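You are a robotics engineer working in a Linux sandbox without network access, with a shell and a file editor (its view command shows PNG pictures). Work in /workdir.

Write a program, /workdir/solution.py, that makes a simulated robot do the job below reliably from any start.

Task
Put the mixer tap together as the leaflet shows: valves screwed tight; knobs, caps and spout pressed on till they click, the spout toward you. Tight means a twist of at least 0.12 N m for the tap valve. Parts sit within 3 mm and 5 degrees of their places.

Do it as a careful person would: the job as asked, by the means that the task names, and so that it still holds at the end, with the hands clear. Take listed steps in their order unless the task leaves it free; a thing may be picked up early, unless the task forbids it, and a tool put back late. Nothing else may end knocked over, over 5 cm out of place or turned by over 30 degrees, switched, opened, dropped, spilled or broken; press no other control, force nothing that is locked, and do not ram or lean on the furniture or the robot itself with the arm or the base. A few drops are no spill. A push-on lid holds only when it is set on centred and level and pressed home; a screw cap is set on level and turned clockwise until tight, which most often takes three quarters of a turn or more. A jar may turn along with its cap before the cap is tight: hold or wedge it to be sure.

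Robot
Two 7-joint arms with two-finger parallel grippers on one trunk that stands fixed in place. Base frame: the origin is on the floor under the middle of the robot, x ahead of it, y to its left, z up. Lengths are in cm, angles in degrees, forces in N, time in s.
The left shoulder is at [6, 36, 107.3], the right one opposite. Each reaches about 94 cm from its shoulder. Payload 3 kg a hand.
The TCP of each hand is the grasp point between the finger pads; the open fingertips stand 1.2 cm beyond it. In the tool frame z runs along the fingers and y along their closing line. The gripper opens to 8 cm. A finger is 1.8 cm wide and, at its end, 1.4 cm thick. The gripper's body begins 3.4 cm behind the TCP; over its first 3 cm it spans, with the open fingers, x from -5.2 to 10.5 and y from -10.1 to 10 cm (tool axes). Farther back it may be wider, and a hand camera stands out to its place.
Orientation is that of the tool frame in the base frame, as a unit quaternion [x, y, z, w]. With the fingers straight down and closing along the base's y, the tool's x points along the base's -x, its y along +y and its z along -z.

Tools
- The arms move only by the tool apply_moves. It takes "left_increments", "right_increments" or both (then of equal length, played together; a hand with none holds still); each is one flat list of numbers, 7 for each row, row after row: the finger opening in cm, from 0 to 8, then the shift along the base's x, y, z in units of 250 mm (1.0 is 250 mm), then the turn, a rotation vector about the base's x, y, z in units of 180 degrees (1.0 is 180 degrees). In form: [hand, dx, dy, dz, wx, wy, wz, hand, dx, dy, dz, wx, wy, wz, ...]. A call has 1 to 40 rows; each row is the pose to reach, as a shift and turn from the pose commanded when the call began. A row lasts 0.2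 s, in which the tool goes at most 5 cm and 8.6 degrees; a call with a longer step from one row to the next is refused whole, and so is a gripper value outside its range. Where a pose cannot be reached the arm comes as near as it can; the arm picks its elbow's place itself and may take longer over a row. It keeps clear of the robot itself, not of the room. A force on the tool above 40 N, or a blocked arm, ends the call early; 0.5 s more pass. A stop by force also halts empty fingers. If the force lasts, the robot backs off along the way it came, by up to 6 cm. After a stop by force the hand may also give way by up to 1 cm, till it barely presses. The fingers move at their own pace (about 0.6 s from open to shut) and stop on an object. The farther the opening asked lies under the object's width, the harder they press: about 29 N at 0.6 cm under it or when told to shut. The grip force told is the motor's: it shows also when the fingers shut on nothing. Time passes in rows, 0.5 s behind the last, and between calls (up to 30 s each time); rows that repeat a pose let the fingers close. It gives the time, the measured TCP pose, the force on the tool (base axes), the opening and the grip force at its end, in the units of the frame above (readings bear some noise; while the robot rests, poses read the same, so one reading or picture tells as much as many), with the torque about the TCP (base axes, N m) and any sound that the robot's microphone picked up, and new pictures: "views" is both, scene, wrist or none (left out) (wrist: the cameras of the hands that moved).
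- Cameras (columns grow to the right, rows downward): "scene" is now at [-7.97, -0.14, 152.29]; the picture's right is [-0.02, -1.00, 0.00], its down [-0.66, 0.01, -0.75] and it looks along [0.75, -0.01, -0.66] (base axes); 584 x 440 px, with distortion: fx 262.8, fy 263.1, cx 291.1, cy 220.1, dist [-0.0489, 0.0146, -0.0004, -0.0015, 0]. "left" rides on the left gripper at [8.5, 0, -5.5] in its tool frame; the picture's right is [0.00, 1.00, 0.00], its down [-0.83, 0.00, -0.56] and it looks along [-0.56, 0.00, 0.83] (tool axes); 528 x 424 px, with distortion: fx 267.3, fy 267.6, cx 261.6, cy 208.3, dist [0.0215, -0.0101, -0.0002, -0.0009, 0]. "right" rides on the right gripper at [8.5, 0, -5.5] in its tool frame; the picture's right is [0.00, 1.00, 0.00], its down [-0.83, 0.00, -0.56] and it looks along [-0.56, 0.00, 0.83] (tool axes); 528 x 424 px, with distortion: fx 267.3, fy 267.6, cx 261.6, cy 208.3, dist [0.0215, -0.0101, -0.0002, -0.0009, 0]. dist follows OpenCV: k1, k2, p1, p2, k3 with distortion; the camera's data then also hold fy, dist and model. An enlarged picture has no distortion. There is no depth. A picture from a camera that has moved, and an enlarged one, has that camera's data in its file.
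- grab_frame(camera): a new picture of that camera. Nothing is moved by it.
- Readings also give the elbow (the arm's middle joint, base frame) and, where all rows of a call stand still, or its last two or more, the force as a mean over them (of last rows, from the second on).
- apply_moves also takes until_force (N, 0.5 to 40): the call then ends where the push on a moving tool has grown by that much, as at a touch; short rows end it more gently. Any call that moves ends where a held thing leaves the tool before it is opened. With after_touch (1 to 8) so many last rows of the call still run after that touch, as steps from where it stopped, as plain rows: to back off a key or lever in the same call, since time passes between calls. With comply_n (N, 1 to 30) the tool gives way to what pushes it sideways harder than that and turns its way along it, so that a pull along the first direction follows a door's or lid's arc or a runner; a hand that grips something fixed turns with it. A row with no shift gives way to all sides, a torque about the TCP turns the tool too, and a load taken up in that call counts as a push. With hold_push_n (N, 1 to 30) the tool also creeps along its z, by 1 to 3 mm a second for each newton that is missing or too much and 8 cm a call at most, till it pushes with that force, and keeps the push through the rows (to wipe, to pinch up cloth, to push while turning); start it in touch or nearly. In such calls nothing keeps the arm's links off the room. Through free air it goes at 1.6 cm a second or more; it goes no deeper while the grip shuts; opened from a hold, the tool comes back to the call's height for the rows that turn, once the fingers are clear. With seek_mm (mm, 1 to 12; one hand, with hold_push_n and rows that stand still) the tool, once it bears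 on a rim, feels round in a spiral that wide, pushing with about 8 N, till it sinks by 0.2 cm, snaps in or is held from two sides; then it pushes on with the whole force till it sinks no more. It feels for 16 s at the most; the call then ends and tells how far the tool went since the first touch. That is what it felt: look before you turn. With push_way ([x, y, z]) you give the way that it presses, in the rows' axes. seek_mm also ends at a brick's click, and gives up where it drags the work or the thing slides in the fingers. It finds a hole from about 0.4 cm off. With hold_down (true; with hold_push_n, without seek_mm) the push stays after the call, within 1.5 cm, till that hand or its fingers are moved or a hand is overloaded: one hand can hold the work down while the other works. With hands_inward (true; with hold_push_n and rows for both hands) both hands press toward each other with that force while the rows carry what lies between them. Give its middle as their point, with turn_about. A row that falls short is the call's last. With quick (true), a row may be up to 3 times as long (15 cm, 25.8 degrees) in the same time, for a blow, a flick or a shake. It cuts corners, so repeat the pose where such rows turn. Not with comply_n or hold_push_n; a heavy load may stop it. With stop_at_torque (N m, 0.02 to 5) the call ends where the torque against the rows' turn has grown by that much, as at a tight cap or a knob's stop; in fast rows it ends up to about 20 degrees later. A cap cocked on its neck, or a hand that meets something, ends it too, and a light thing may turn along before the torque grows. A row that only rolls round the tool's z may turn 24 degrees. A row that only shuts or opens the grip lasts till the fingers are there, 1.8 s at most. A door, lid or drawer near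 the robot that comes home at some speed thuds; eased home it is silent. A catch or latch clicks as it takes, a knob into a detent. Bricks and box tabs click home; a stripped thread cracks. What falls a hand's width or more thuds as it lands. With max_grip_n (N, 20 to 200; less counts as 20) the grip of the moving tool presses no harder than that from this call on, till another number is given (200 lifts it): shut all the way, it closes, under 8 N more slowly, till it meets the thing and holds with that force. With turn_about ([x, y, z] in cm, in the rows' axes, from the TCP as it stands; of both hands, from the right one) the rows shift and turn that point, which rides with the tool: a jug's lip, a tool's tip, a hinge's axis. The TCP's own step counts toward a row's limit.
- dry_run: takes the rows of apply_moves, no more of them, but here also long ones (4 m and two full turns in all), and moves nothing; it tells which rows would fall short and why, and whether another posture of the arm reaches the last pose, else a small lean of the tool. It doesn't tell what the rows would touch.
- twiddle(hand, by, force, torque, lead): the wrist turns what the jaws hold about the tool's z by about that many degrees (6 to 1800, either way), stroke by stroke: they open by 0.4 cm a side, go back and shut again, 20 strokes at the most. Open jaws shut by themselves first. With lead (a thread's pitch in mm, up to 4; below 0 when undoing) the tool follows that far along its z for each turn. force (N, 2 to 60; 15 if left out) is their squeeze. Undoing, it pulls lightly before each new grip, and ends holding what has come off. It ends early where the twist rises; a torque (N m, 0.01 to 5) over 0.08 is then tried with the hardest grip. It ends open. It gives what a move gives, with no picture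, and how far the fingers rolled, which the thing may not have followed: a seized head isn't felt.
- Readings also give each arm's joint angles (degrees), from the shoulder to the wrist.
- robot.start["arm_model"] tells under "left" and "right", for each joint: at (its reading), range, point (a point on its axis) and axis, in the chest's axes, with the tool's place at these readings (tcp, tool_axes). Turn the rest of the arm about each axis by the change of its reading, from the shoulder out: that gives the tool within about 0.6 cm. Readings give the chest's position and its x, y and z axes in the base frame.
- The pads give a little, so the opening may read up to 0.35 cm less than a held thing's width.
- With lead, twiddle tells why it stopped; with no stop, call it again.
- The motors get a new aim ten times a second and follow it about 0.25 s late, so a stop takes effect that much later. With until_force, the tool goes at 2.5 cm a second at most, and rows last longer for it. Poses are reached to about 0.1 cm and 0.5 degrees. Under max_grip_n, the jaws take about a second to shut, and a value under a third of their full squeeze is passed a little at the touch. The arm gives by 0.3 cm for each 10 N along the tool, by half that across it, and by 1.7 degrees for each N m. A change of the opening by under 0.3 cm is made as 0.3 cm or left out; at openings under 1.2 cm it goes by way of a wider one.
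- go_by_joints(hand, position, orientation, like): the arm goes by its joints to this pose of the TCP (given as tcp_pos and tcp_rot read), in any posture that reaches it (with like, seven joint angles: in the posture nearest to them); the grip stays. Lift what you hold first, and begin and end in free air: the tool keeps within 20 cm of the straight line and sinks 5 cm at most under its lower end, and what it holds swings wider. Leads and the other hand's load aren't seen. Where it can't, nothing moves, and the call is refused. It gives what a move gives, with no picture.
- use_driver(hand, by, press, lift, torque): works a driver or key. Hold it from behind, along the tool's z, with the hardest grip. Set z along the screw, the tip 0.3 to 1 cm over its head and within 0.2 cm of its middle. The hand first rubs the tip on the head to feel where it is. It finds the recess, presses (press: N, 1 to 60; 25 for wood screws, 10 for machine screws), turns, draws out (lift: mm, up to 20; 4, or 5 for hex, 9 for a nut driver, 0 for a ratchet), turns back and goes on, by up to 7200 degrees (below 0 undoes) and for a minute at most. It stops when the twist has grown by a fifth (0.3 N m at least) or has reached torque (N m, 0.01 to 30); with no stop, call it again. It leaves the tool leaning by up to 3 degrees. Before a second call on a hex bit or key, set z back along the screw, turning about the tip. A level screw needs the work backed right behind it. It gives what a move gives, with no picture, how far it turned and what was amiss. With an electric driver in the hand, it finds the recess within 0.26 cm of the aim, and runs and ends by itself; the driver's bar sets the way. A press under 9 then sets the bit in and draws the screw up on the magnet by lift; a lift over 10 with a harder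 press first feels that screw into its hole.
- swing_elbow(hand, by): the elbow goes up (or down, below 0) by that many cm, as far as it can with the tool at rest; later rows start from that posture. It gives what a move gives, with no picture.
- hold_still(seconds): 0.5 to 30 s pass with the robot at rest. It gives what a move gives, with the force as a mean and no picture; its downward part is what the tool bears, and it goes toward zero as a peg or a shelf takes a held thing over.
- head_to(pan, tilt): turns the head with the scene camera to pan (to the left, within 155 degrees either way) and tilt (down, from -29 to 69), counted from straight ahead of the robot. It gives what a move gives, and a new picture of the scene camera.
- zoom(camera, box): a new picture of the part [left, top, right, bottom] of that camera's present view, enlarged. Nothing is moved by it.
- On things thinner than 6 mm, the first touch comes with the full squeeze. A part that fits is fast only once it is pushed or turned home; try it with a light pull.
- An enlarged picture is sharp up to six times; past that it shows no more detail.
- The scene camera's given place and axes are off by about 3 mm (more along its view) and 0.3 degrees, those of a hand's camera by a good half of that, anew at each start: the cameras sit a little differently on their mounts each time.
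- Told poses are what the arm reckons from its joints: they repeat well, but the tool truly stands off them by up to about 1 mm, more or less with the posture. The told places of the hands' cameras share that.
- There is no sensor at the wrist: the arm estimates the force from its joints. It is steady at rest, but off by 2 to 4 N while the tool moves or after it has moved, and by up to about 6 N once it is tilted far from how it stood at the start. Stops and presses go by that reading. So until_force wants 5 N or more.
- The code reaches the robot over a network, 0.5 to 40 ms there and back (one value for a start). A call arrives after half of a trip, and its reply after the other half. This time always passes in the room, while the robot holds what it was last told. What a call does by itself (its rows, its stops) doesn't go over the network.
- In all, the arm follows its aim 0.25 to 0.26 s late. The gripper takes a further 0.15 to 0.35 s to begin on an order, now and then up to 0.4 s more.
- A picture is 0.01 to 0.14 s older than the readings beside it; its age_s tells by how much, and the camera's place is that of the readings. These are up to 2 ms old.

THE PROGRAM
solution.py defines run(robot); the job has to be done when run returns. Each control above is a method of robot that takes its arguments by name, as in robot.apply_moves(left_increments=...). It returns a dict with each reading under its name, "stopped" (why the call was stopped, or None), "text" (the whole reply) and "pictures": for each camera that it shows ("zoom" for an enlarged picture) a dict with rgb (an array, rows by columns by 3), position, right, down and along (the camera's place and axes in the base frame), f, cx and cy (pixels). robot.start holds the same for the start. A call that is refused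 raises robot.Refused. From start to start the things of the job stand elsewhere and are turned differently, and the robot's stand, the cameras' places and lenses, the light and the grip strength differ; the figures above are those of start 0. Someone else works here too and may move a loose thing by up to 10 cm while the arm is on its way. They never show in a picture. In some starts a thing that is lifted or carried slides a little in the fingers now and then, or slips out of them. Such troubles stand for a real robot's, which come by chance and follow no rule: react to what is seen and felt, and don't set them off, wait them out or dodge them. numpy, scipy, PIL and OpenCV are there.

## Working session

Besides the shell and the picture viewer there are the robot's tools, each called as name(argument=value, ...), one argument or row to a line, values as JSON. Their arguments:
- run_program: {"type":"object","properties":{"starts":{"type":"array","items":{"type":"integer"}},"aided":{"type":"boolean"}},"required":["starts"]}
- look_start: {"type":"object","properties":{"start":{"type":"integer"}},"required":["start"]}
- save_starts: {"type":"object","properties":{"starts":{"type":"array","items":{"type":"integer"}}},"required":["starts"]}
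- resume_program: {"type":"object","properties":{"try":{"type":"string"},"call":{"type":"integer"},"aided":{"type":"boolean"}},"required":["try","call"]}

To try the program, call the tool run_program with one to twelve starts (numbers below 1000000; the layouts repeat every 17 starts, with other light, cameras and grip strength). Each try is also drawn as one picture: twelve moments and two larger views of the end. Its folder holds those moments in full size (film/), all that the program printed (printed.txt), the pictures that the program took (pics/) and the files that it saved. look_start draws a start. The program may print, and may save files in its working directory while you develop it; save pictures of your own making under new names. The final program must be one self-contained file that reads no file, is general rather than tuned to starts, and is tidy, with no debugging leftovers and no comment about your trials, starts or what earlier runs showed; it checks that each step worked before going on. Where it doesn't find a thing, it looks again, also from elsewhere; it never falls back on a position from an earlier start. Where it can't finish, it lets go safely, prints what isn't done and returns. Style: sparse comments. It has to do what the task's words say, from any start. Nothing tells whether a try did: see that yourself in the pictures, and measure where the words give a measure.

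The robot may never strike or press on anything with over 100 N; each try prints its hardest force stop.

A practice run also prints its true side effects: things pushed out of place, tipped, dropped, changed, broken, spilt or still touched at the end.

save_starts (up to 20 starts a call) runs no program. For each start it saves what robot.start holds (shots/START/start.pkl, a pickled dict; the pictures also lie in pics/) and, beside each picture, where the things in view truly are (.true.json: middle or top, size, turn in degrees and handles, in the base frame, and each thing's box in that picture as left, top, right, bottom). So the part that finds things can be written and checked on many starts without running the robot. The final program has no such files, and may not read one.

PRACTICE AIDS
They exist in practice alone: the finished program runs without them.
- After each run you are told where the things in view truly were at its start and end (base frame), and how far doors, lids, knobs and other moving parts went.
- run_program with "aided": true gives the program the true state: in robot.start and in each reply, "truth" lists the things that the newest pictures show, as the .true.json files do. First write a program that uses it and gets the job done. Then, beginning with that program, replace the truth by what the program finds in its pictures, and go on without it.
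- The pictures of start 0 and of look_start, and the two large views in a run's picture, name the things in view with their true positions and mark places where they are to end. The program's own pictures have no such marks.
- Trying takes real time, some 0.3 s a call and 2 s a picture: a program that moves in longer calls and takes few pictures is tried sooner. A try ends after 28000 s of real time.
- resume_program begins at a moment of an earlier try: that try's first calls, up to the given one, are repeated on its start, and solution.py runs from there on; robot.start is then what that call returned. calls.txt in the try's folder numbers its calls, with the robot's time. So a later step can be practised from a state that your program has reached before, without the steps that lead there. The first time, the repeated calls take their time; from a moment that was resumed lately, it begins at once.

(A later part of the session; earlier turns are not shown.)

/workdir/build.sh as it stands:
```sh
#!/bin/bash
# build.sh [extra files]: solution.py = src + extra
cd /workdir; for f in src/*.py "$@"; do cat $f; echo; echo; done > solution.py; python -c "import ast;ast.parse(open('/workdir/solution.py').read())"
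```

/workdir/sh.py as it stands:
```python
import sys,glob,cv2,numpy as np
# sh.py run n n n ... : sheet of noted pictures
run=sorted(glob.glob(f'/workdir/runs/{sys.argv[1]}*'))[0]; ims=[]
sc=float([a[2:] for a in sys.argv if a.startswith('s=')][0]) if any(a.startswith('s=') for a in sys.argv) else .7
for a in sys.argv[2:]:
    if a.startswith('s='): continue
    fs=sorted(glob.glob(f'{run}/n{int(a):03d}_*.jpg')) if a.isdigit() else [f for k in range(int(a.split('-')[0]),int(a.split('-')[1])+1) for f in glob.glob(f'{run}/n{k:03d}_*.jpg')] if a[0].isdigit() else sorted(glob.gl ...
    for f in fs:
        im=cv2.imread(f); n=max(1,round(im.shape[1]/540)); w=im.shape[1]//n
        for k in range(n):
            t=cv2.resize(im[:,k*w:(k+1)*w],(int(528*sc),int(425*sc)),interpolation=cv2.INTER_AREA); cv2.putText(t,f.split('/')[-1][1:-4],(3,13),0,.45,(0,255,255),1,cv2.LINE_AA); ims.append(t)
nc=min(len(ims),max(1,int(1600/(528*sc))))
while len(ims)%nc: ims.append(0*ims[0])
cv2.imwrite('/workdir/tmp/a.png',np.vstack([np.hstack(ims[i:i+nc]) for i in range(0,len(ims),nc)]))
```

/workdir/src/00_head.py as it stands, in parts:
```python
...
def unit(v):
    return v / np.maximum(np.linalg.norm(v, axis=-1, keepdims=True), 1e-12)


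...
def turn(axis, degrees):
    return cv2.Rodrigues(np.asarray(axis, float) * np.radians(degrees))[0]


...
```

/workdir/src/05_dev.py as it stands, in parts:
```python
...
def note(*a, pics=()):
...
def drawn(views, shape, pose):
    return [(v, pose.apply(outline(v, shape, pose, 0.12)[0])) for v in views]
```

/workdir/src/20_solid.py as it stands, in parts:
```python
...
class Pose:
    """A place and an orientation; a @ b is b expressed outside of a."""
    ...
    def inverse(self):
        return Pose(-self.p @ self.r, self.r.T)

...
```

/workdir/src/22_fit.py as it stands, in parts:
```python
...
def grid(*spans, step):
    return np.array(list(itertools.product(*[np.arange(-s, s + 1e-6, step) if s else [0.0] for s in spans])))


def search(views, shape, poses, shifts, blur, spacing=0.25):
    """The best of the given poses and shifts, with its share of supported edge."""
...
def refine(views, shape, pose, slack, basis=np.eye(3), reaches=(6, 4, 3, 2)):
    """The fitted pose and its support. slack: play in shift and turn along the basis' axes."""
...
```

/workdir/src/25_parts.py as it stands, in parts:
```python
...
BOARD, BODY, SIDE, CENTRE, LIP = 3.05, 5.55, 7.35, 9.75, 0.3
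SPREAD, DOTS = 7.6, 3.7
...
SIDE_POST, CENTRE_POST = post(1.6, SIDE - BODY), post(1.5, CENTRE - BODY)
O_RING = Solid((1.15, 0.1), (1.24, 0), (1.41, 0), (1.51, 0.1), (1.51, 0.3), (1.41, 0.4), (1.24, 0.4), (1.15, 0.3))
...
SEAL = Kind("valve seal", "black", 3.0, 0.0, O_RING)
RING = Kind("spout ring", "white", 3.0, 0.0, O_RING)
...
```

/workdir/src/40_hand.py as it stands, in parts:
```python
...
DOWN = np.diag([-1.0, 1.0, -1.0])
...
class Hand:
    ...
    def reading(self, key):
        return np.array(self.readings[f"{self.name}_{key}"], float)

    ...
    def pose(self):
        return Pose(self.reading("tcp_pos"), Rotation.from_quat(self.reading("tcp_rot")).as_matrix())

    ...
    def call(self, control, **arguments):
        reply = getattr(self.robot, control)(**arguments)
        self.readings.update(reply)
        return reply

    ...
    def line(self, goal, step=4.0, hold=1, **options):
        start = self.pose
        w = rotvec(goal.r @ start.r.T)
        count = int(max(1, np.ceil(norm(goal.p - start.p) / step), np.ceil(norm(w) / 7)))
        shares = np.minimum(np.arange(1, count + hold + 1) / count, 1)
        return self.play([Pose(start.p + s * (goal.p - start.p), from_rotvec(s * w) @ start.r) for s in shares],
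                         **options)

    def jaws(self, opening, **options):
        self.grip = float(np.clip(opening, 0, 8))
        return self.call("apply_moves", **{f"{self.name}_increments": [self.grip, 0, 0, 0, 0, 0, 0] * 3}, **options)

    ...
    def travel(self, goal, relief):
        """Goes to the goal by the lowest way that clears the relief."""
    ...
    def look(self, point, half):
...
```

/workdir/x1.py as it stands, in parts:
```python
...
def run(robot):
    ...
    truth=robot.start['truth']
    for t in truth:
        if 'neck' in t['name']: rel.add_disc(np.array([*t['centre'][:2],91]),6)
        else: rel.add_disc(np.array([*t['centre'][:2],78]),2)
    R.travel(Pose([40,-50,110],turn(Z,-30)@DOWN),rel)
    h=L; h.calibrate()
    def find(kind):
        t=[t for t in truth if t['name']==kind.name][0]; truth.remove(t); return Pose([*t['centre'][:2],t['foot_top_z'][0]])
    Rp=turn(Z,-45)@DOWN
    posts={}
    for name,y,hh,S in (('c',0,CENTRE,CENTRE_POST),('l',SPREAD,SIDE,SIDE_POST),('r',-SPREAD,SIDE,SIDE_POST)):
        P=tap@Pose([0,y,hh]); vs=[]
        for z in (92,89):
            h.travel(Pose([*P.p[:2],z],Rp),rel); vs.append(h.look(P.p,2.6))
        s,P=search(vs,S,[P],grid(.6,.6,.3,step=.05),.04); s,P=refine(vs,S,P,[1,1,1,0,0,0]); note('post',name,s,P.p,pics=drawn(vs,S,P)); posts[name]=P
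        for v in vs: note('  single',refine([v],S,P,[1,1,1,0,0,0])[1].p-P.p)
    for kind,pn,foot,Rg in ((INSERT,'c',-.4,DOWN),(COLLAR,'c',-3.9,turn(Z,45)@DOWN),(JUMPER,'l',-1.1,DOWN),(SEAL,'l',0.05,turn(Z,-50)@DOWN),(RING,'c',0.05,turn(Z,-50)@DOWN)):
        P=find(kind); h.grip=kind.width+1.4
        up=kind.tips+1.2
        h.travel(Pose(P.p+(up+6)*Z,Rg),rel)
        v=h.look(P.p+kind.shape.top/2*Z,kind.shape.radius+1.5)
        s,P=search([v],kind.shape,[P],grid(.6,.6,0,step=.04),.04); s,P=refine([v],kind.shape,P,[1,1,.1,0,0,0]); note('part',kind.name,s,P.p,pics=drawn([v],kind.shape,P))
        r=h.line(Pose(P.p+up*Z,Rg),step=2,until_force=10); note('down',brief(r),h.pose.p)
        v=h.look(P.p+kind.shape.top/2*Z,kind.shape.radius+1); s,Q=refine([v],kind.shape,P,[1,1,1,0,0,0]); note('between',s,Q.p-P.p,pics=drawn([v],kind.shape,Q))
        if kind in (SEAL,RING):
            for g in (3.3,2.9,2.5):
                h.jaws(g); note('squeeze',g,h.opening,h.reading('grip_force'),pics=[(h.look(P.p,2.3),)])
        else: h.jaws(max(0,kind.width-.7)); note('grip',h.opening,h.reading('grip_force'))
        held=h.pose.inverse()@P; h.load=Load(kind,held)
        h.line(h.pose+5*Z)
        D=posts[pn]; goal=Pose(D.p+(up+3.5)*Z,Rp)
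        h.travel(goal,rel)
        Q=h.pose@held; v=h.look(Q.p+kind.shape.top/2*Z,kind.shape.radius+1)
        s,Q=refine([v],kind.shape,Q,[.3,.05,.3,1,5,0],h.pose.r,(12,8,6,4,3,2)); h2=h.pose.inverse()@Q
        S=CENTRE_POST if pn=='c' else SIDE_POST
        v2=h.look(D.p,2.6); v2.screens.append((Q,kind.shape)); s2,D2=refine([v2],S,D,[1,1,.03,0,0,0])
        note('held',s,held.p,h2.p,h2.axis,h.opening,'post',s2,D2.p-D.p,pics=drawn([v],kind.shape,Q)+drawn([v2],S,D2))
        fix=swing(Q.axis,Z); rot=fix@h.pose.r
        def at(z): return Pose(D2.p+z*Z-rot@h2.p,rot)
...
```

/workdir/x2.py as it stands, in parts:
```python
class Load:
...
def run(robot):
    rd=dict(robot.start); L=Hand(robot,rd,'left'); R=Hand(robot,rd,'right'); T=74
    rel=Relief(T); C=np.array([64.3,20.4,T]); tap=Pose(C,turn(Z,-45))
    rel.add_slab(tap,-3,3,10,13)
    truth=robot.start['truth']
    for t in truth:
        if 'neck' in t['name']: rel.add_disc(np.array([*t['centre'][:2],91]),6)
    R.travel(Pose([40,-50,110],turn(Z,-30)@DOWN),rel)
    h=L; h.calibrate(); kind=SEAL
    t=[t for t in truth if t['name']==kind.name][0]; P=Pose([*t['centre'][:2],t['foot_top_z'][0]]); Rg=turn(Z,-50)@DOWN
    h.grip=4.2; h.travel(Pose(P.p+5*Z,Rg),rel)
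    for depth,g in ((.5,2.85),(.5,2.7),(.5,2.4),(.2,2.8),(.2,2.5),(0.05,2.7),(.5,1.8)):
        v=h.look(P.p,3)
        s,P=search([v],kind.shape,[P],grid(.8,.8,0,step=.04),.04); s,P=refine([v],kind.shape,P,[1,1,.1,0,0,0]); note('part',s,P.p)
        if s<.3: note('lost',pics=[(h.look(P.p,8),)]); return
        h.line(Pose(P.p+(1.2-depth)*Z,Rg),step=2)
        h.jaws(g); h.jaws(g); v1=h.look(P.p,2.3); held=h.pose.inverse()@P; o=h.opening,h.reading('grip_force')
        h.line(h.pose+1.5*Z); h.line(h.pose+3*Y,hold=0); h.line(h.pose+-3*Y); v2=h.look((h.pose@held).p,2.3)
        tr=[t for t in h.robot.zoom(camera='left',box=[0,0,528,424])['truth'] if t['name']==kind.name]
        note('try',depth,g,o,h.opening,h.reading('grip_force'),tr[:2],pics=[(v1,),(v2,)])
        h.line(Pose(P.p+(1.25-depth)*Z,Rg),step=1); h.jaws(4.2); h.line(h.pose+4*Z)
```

run_program(
  starts=[1],
  aided=true,
)

```text
start 1: the program ran to its end; ended at 26 s after 24 calls; force stops 0; side effects: none; picture: runs/013_start1/film.png
truly, at the start (base frame, cm): valve seal middle [42.0, 0.1, 76.4], turned 130.0 degrees; valve seal middle [45.2, -3.8, 76.4], turned 130.0 degrees; spout ring middle [48.4, -7.6, 76.4], turned 130.0 degrees; spout collar middle [75.6, 37.1, 74.6], turned 81.0 degrees; flow insert middle [59.5, 28.4, 74.8], turned -46.0 degrees; washer jumper middle [48.4, 20.5, 75.4], turned 71.0 degrees; valve shroud middle [81.1, 21.7, 76.1], turned 27.0 degrees; washer jumper middle [45.9, 13.3, 75.4], turned 34.0 degrees; valve shroud middle [62.9, 4.8, 76.1], turned -102.0 degrees; tap valve middle [72.3, 13.2, 75.1], turned 175.0 degrees; tap knob middle [84.4, 30.6, 75.5], turned -158.0 degrees; red index cap middle [81.2, 43.6, 74.8], turned 61.0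 degrees; tap valve middle [57.8, 34.7, 75.1], turned 139.0 degrees; tap knob middle [76.2, 51.5, 75.5], turned -109.0 degrees; blue index cap middle [36.2, 7.2, 74.8], turned 101.0 degrees; swan-neck spout middle [54.4, -14.7, 83.1], turned 40.0 degrees
truly, at the end (base frame, cm): valve seal middle [42.1, 3.1, 75.6], turned 133.0 degrees; valve seal middle [45.2, -3.8, 76.4], turned 130.0 degrees; spout ring middle [48.4, -7.6, 76.4], turned 130.0 degrees; spout collar middle [75.6, 37.1, 74.6], turned 81.0 degrees; flow insert middle [59.5, 28.4, 74.8], turned -46.0 degrees; washer jumper middle [48.4, 20.5, 75.4], turned 71.0 degrees; valve shroud middle [81.1, 21.7, 76.1], turned 27.0 degrees; washer jumper middle [45.9, 13.3, 75.4], turned 34.0 degrees; valve shroud middle [62.9, 4.8, 76.1], turned -102.0 degrees; tap valve middle [72.3, 13.2, 75.1], turned 175.0 degrees; tap knob middle [84.4, 30.6, 75.5], turned -158.0 degrees; red index cap middle [81.2, 43.6, 74.8], turned 61.0 degrees; tap valve middle [57.8, 34.7, 75.1], turned 139.0 degrees; tap knob middle [76.2, 51.5, 75.5], turned -109.0 degrees; blue index cap middle [36.2, 7.2, 74.8], turned 101.0 degrees; swan-neck spout middle [54.4, -14.7, 83.1], turned 40.0 degrees
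1 mount left [ 0.004  0.062 -0.068  0.072 -0.    -0.037]
2 part 0.595 [41.964 -0.006 76.251]
3 try 0.5 2.85 (2.83, array(1.)) 2.81 0.0 [{'name': 'valve seal', 'centre': [42.1, 3.1, 75.6], 'size': [3.0, 3.0, 0.4], 'yaw': 133.0, 'tilt': 0, 'foot_top_z': [75.4, 75.8]}, {'name': 'valve seal', 'centre': [45.2, -3.8, 76.4], 'size': [3.0, 3.0, 0.4], 'yaw': 130.0, 'tilt': 0, 'foot_top_z': [76.2, 76.6]}]
4 part 0.048 [42.141  0.784 76.242]
5 lost
```

```bash
cd /workdir && python sh.py 013 try lost s=.75
```

```text
(no output)
```

View /workdir/tmp/a.png

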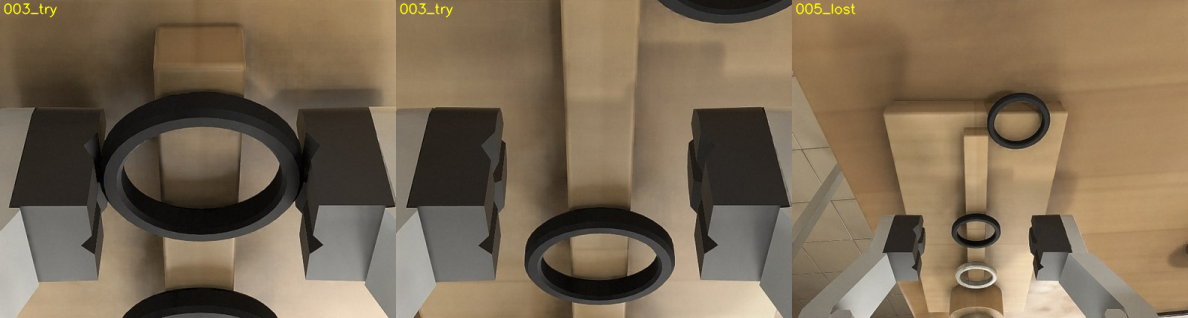

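```bash
cd /workdir && python - <<'E'
s=open('x2.py').read()
i=s.index("    for depth,g in")
s=s[:i]+'''    def tru(): return [t for t in h.robot.zoom(camera='left',box=[0,0,528,424])['truth'] if t['name']==kind.name]
    for depth,g in ((.5,2.5),(.5,2.2),(.5,2.7),(.25,2.5),(.25,2.7),(0.1,2.6),(.5,1.5),(.5,2.85)):
        tr=[t for t in tru() if t['centre'][2]>76.3 and t['tilt']<5]
        if not tr: return
        P=Pose([*tr[0]['centre'][:2],76.2]); h.line(Pose(P.p+5*Z,Rg))
        v=h.look(P.p,3)
        s,P=search([v],kind.shape,[P],grid(.8,.8,0,step=.04),.04); s,P=refine([v],kind.shape,P,[1,1,.1,0,0,0]); note('part',s,P.p)
        h.line(Pose(P.p+(1.2-depth)*Z,Rg),step=2)
        h.jaws(g); h.jaws(g); v1=h.look(P.p,2.3); held=h.pose.inverse()@P; o=h.opening,h.reading('grip_force')
        h.line(h.pose+1.5*Z,step=.5); t1=tru()[0]; z1=h.pose.p; h.line(h.pose+2*Z); h.line(h.pose+-2*Z); h.call('hold_still',seconds=5); v2=h.look((h.pose@held).p,2.3)
        t2=tru()[0]
        note('try',depth,g,o,h.opening,h.reading('grip_force'),t1['centre']-z1,t1['size'],t2['centre']-h.pose.p,t2['tilt'],pics=[(v1,),(v2,)])
        h.line(Pose(P.p+(1.25-depth)*Z,Rg),step=1); h.jaws(4.2); h.line(h.pose+4*Z)
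'''
open('x2.py','w').write(s)
E
./build.sh x2.py
```

```text
(no output)
```

run_program(
  starts=[1],
  aided=true,
)

```text
start 1: the program ran to its end; ended at 153 s after 145 calls; force stops 2, the hardest at 40 N; side effects: none; picture: runs/014_start1/film.png
truly, at the start (base frame, cm): valve seal middle [42.0, 0.1, 76.4], turned 130.0 degrees; valve seal middle [45.2, -3.8, 76.4], turned 130.0 degrees; spout ring middle [48.4, -7.6, 76.4], turned 130.0 degrees; spout collar middle [75.6, 37.1, 74.6], turned 81.0 degrees; flow insert middle [59.5, 28.4, 74.8], turned -46.0 degrees; washer jumper middle [48.4, 20.5, 75.4], turned 71.0 degrees; valve shroud middle [81.1, 21.7, 76.1], turned 27.0 degrees; washer jumper middle [45.9, 13.3, 75.4], turned 34.0 degrees; valve shroud middle [62.9, 4.8, 76.1], turned -102.0 degrees; tap valve middle [72.3, 13.2, 75.1], turned 175.0 degrees; tap knob middle [84.4, 30.6, 75.5], turned -158.0 degrees; red index cap middle [81.2, 43.6, 74.8], turned 61.0 degrees; tap valve middle [57.8, 34.7, 75.1], turned 139.0 degrees; tap knob middle [76.2, 51.5, 75.5], turned -109.0 degrees; blue index cap middle [36.2, 7.2, 74.8], turned 101.0 degrees; swan-neck spout middle [54.4, -14.7, 83.1], turned 40.0 degrees
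truly, at the end (base frame, cm): valve seal middle [41.7, 0.1, 76.4], turned 164.0 degrees; valve seal middle [45.2, -3.8, 76.4], turned 130.0 degrees; spout ring middle [48.4, -7.6, 76.4], turned 130.0 degrees; spout collar middle [75.6, 37.1, 74.6], turned 81.0 degrees; flow insert middle [59.5, 28.4, 74.8], turned -46.0 degrees; washer jumper middle [48.4, 20.5, 75.4], turned 71.0 degrees; valve shroud middle [81.1, 21.7, 76.1], turned 27.0 degrees; washer jumper middle [45.9, 13.3, 75.4], turned 34.0 degrees; valve shroud middle [62.9, 4.8, 76.1], turned -102.0 degrees; tap valve middle [72.3, 13.2, 75.1], turned 175.0 degrees; tap knob middle [84.4, 30.6, 75.5], turned -158.0 degrees; red index cap middle [81.2, 43.6, 74.8], turned 61.0 degrees; tap valve middle [57.8, 34.7, 75.1], turned 139.0 degrees; tap knob middle [76.2, 51.5, 75.5], turned -109.0 degrees; blue index cap middle [36.2, 7.2, 74.8], turned 101.0 degrees; swan-neck spout middle [54.4, -14.7, 83.1], turned 40.0 degrees
1 mount left [ 0.003  0.062 -0.068  0.069 -0.    -0.041]
2 part 0.593 [41.965  0.006 76.253]
3 try 0.5 2.5 (2.52, array(0.2)) 2.47 0.0 [-0.02  0.14 -2.05] [3.0, 3.0, 0.4] [-0.01  0.15 -2.12] 0
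4 part 0.597 [41.998 -0.003 76.257]
5 try 0.5 2.2 (2.21, array(0.1)) 2.16 0.1 [-0.09  0.11 -1.61] [3.0, 3.0, 0.4] [-0.13  0.14 -2.08] 0
6 part 0.593 [41.919 -0.004 76.255]
7 try 0.5 2.7 (2.74, array(2.)) 2.66 0.0 [-0.07  0.12 -1.14] [3.0, 3.0, 0.4] [-0.12  0.25 -2.04] 0
8 part 0.597 [41.821  0.077 76.264]
9 try 0.25 2.5 (2.5, array(0.8)) 2.47 0.0 [-0.12  0.08 -2.39] [3.0, 3.0, 0.4] [-0.12  0.03 -2.33] 0
10 part 0.593 [41.795  0.054 76.273]
11 try 0.25 2.7 (2.69, array(0.4)) 2.66 0.0 [-0.03  0.11 -2.22] [3.0, 3.0, 0.4] [-0.01  0.14 -2.29] 0
12 part 0.593 [41.806  0.07  76.251]
13 try 0.1 2.6 (2.62, array(1.2)) 2.57 0.0 [-0.07  0.1  -2.44] [3.0, 3.0, 0.4] [-0.09  0.09 -2.45] 0
14 part 0.601 [41.765  0.088 76.27 ]
15 try 0.5 1.5 (1.58, array(3.3)) 1.58 3.4 [-0.08  0.04 -0.48] [3.0, 3.0, 0.4] [-0.02  0.07 -0.51] 7
16 part 0.587 [41.708  0.096 76.271]
17 try 0.5 2.85 (2.9, array(2.7)) 2.81 0.0 [-0.03  0.03 -0.68] [3.0, 3.0, 0.4] [-0.07  0.03 -2.12] 0
```

```bash
cd /workdir && python sh.py 014 try lost s=.75
```

```text
(no output)
```

View /workdir/tmp/a.png

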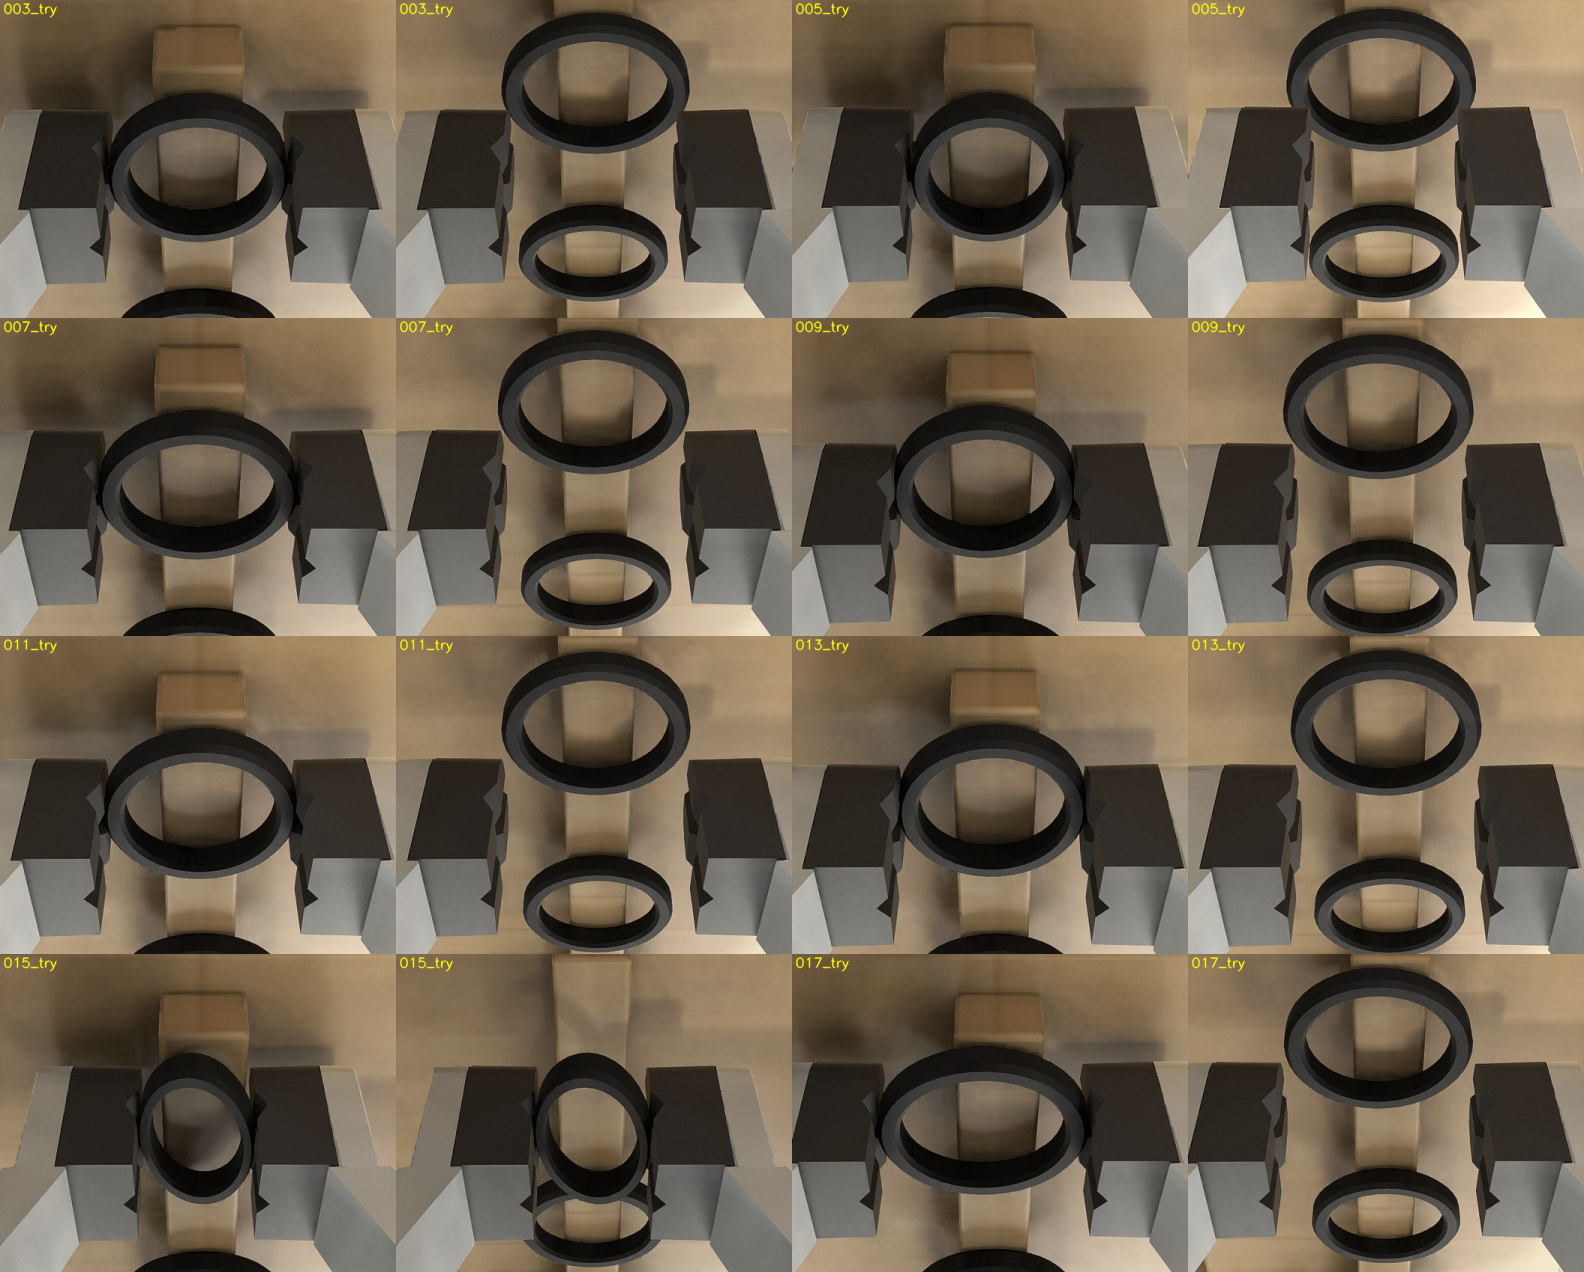

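```bash
cd /workdir
cat >> src/20_solid.py <<'E'


class Squashed:
    """A soft shape pressed together along its y."""

    def __init__(self, shape, share):
        self.shape, self.scale = shape, np.array([1, share, 1])
        self.radius, self.top = shape.radius, shape.top

    def edges(self, eye, spacing):
        pts, tangents = self.shape.edges(eye / self.scale, spacing)
        return pts * self.scale, unit(tangents * self.scale)

    def hides(self, pts, eye):
        return self.shape.hides(pts / self.scale, eye / self.scale)
E
python - <<'E'
s=open('x2.py').read()
i=s.index("    for depth,g in")
s=s[:i]+'''    Rp=turn(Z,-45)@DOWN
    for k,(depth,g,y,hh,S,dyaw) in enumerate(((0,1.0,SPREAD,SIDE,SIDE_POST,0),(-.07,0,-SPREAD,SIDE,SIDE_POST,30),(0.0,1.3,0,CENTRE,CENTRE_POST,0))):
        D=tap@Pose([0,y,hh+.05]); h.travel(Pose([*D.p[:2],90],Rp),rel); vs=[h.look(D.p,2.6)]
        s,D=search(vs,S,[D],grid(.6,.6,0,step=.04),.04); s,D=refine(vs,S,D,[1,1,1,0,0,0]); note('post',s,D.p)
        t=truth[k]; kind=SEAL if k<2 else RING; Rg=turn(Z,-50+dyaw)@DOWN
        if k==2: Rg=turn(Z,40)@DOWN
        if k==2: break
        P=Pose([*t['centre'][:2],76.2]); h.grip=4.2; h.travel(Pose(P.p+5*Z,Rg),rel)
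        v=h.look(P.p,3)
        s,P=search([v],kind.shape,[P],grid(.8,.8,0,step=.04),.04); s,P=refine([v],kind.shape,P,[1,1,.1,0,0,0]); note('part',s,P.p)
        h.line(Pose(P.p+(1.2-depth)*Z,Rg),step=2); note('at',h.pose.p-P.p,h.reading('wrist_force'))
        h.jaws(g); note('shut',h.opening,h.reading('grip_force')); h.jaws(g); v1=h.look(P.p,2.3); P=Pose(P.p,Rg@DOWN); held=h.pose.inverse()@P; o=h.opening,h.reading('grip_force')
        h.load=Load(kind,held); h.line(h.pose+4*Z,step=2); h.travel(Pose(D.p+4.5*Z,Rp),rel)
        Q=h.pose@held; v=h.look(Q.p+.2*Z,2.3); shp=Squashed(O_RING,(h.opening+.1)/3)
        s,Q=refine([v],shp,Q,[.3,.05,.1,3,8,10],h.pose.r,(12,8,6,4,3,2)); h2=h.pose.inverse()@Q
        note('try',depth,g,o,h.opening,h.reading('grip_force'),s,held.p,h2.p,h2.axis,tru()[:2],h.pose.p,pics=[(v1,)]+drawn([v],shp,Q))
        rot=Rp
        def at(z): return Pose(D.p+z*Z-rot@h2.p,rot)
        h.line(at(.8),step=2); r=h.line(at(.33),step=.2,until_force=7); note('try_in',r['stopped'],h.pose.p-at(0).p,h.reading('wrist_force'),pics=[(h.look(D.p,2.5),)])
        for g2 in (2.2,2.8,3.6):
            h.jaws(g2); note('try_open',h.opening,h.reading('grip_force'),tru()[:2],pics=[(h.look(D.p,2.5),)])
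        h.load=None; h.line(h.pose+5*Z); note('try_after',tru()[:2],pics=[(h.look(D.p,2.5),)])
'''
s=s.replace("return [t for t in h.robot","return [(t['centre'],t['tilt']) for t in h.robot")
open('x2.py','w').write(s)
E
./build.sh x2.py
```

```text
(no output)
```

run_program(
  starts=[1],
  aided=true,
)

```text
start 1: the program ran to its end; ended at 64 s after 65 calls; force stops 0; side effects: none; picture: runs/015_start1/film.png
truly, at the start (base frame, cm): valve seal middle [42.0, 0.1, 76.4], turned 130.0 degrees; valve seal middle [45.2, -3.8, 76.4], turned 130.0 degrees; spout ring middle [48.4, -7.6, 76.4], turned 130.0 degrees; spout collar middle [75.6, 37.1, 74.6], turned 81.0 degrees; flow insert middle [59.5, 28.4, 74.8], turned -46.0 degrees; washer jumper middle [48.4, 20.5, 75.4], turned 71.0 degrees; valve shroud middle [81.1, 21.7, 76.1], turned 27.0 degrees; washer jumper middle [45.9, 13.3, 75.4], turned 34.0 degrees; valve shroud middle [62.9, 4.8, 76.1], turned -102.0 degrees; tap valve middle [72.3, 13.2, 75.1], turned 175.0 degrees; tap knob middle [84.4, 30.6, 75.5], turned -158.0 degrees; red index cap middle [81.2, 43.6, 74.8], turned 61.0 degrees; tap valve middle [57.8, 34.7, 75.1], turned 139.0 degrees; tap knob middle [76.2, 51.5, 75.5], turned -109.0 degrees; blue index cap middle [36.2, 7.2, 74.8], turned 101.0 degrees; swan-neck spout middle [54.4, -14.7, 83.1], turned 40.0 degrees
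truly, at the end (base frame, cm): valve seal middle [69.7, 25.9, 81.6], turned 137.0 degrees; valve seal middle [58.8, 15.0, 81.8], turned 100.0 degrees; spout ring middle [48.4, -7.6, 76.4], turned 130.0 degrees; spout collar middle [75.6, 37.1, 74.6], turned 81.0 degrees; flow insert middle [59.5, 28.4, 74.8], turned -46.0 degrees; washer jumper middle [48.4, 20.5, 75.4], turned 71.0 degrees; valve shroud middle [81.1, 21.7, 76.1], turned 27.0 degrees; washer jumper middle [45.9, 13.3, 75.4], turned 34.0 degrees; valve shroud middle [62.9, 4.8, 76.1], turned -102.0 degrees; tap valve middle [72.3, 13.2, 75.1], turned 175.0 degrees; tap knob middle [84.4, 30.6, 75.5], turned -158.0 degrees; red index cap middle [81.2, 43.6, 74.8], turned 61.0 degrees; tap valve middle [57.8, 34.7, 75.1], turned 139.0 degrees; tap knob middle [76.2, 51.5, 75.5], turned -109.0 degrees; blue index cap middle [36.2, 7.2, 74.8], turned 101.0 degrees; swan-neck spout middle [54.4, -14.7, 83.1], turned 40.0 degrees
1 mount left [ 0.003  0.062 -0.068  0.068 -0.    -0.042]
2 post 0.561 [69.77  25.792 81.388]
3 part 0.589 [41.979 -0.013 76.274]
4 at [0.011 0.023 1.246] [-1.5 -1.7 -0.9]
5 shut 1.37 11.9
6 try 0 1.0 (1.37, array(12.6)) 1.37 12.5 0.546 [-0.009 -0.027  1.276] [-0.1    0.013  1.279] [ 0.006 -0.029 -1.   ] [([69.8, 25.8, 84.9], 4), ([45.2, -3.8, 76.4], 0)] [69.82 25.77 85.98]
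7 try_in None [0.03  0.066 0.362] [ 1.7  0.4 -1.1]
8 try_open 2.21 1.6 [([69.6, 26.0, 81.9], 0), ([45.2, -3.8, 76.4], 0)]
9 try_open 2.93 3.7 [([69.6, 26.0, 81.8], 8), ([45.2, -3.8, 76.4], 0)]
10 try_open 3.65 0.1 [([69.7, 25.9, 81.6], 0), ([45.2, -3.8, 76.4], 0)]
11 try_after [([69.7, 25.9, 81.6], 0), ([45.2, -3.8, 76.4], 0)]
12 post 0.562 [59.017 15.047 81.421]
13 part 0.606 [45.208 -3.816 76.261]
14 at [-0.008 -0.044  1.269] [ 1.6  1.5 -1. ]
15 shut 1.27 28.9
16 try -0.07 0 (1.27, array(28.8)) 1.27 29.3 0.6 [0.007 0.037 1.27 ] [0.151 0.004 1.13 ] [-0.043 -0.016 -0.999] [([69.7, 25.9, 81.6], 0), ([58.9, 15.1, 84.9], 3)] [59.05 15.07 85.9 ]
17 try_in stopped in row 4 (left hand): the force on the tool changed by as much as was asked; the commanded pose now lies on the row's line, as far along as the tool got [-0.011 -0.048  0.459] [ 0.2  0.9 -2.2]
18 try_open 2.23 1.7 [([69.7, 25.9, 81.6], 0), ([59.0, 15.0, 81.9], 0)]
19 try_open 2.76 0.0 [([69.7, 25.9, 81.6], 0), ([58.8, 15.0, 81.8], 8)]
20 try_open 3.55 0.1 [([69.7, 25.9, 81.6], 0), ([58.8, 15.0, 81.8], 8)]
21 try_after [([69.7, 25.9, 81.6], 0), ([58.8, 15.0, 81.8], 8)]
22 post 0.615 [64.414 20.436 83.816]
```

```bash
cd /workdir && python sh.py 015 try s=.6; head -12 runs/015*/printed.txt | cut -c1-300
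```

```text
1 mount left [ 0.003  0.062 -0.068  0.068 -0.    -0.042]
2 post 0.561 [69.77  25.792 81.388]
3 part 0.589 [41.979 -0.013 76.274]
4 at [0.011 0.023 1.246] [-1.5 -1.7 -0.9]
5 shut 1.37 11.9
6 try 0 1.0 (1.37, array(12.6)) 1.37 12.5 0.546 [-0.009 -0.027  1.276] [-0.1    0.013  1.279] [ 0.006 -0.029 -1.   ] [([69.8, 25.8, 84.9], 4), ([45.2, -3.8, 76.4], 0)] [69.82 25.77 85.98]
7 try_in None [0.03  0.066 0.362] [ 1.7  0.4 -1.1]
8 try_open 2.21 1.6 [([69.6, 26.0, 81.9], 0), ([45.2, -3.8, 76.4], 0)]
9 try_open 2.93 3.7 [([69.6, 26.0, 81.8], 8), ([45.2, -3.8, 76.4], 0)]
10 try_open 3.65 0.1 [([69.7, 25.9, 81.6], 0), ([45.2, -3.8, 76.4], 0)]
11 try_after [([69.7, 25.9, 81.6], 0), ([45.2, -3.8, 76.4], 0)]
12 post 0.562 [59.017 15.047 81.421]
```

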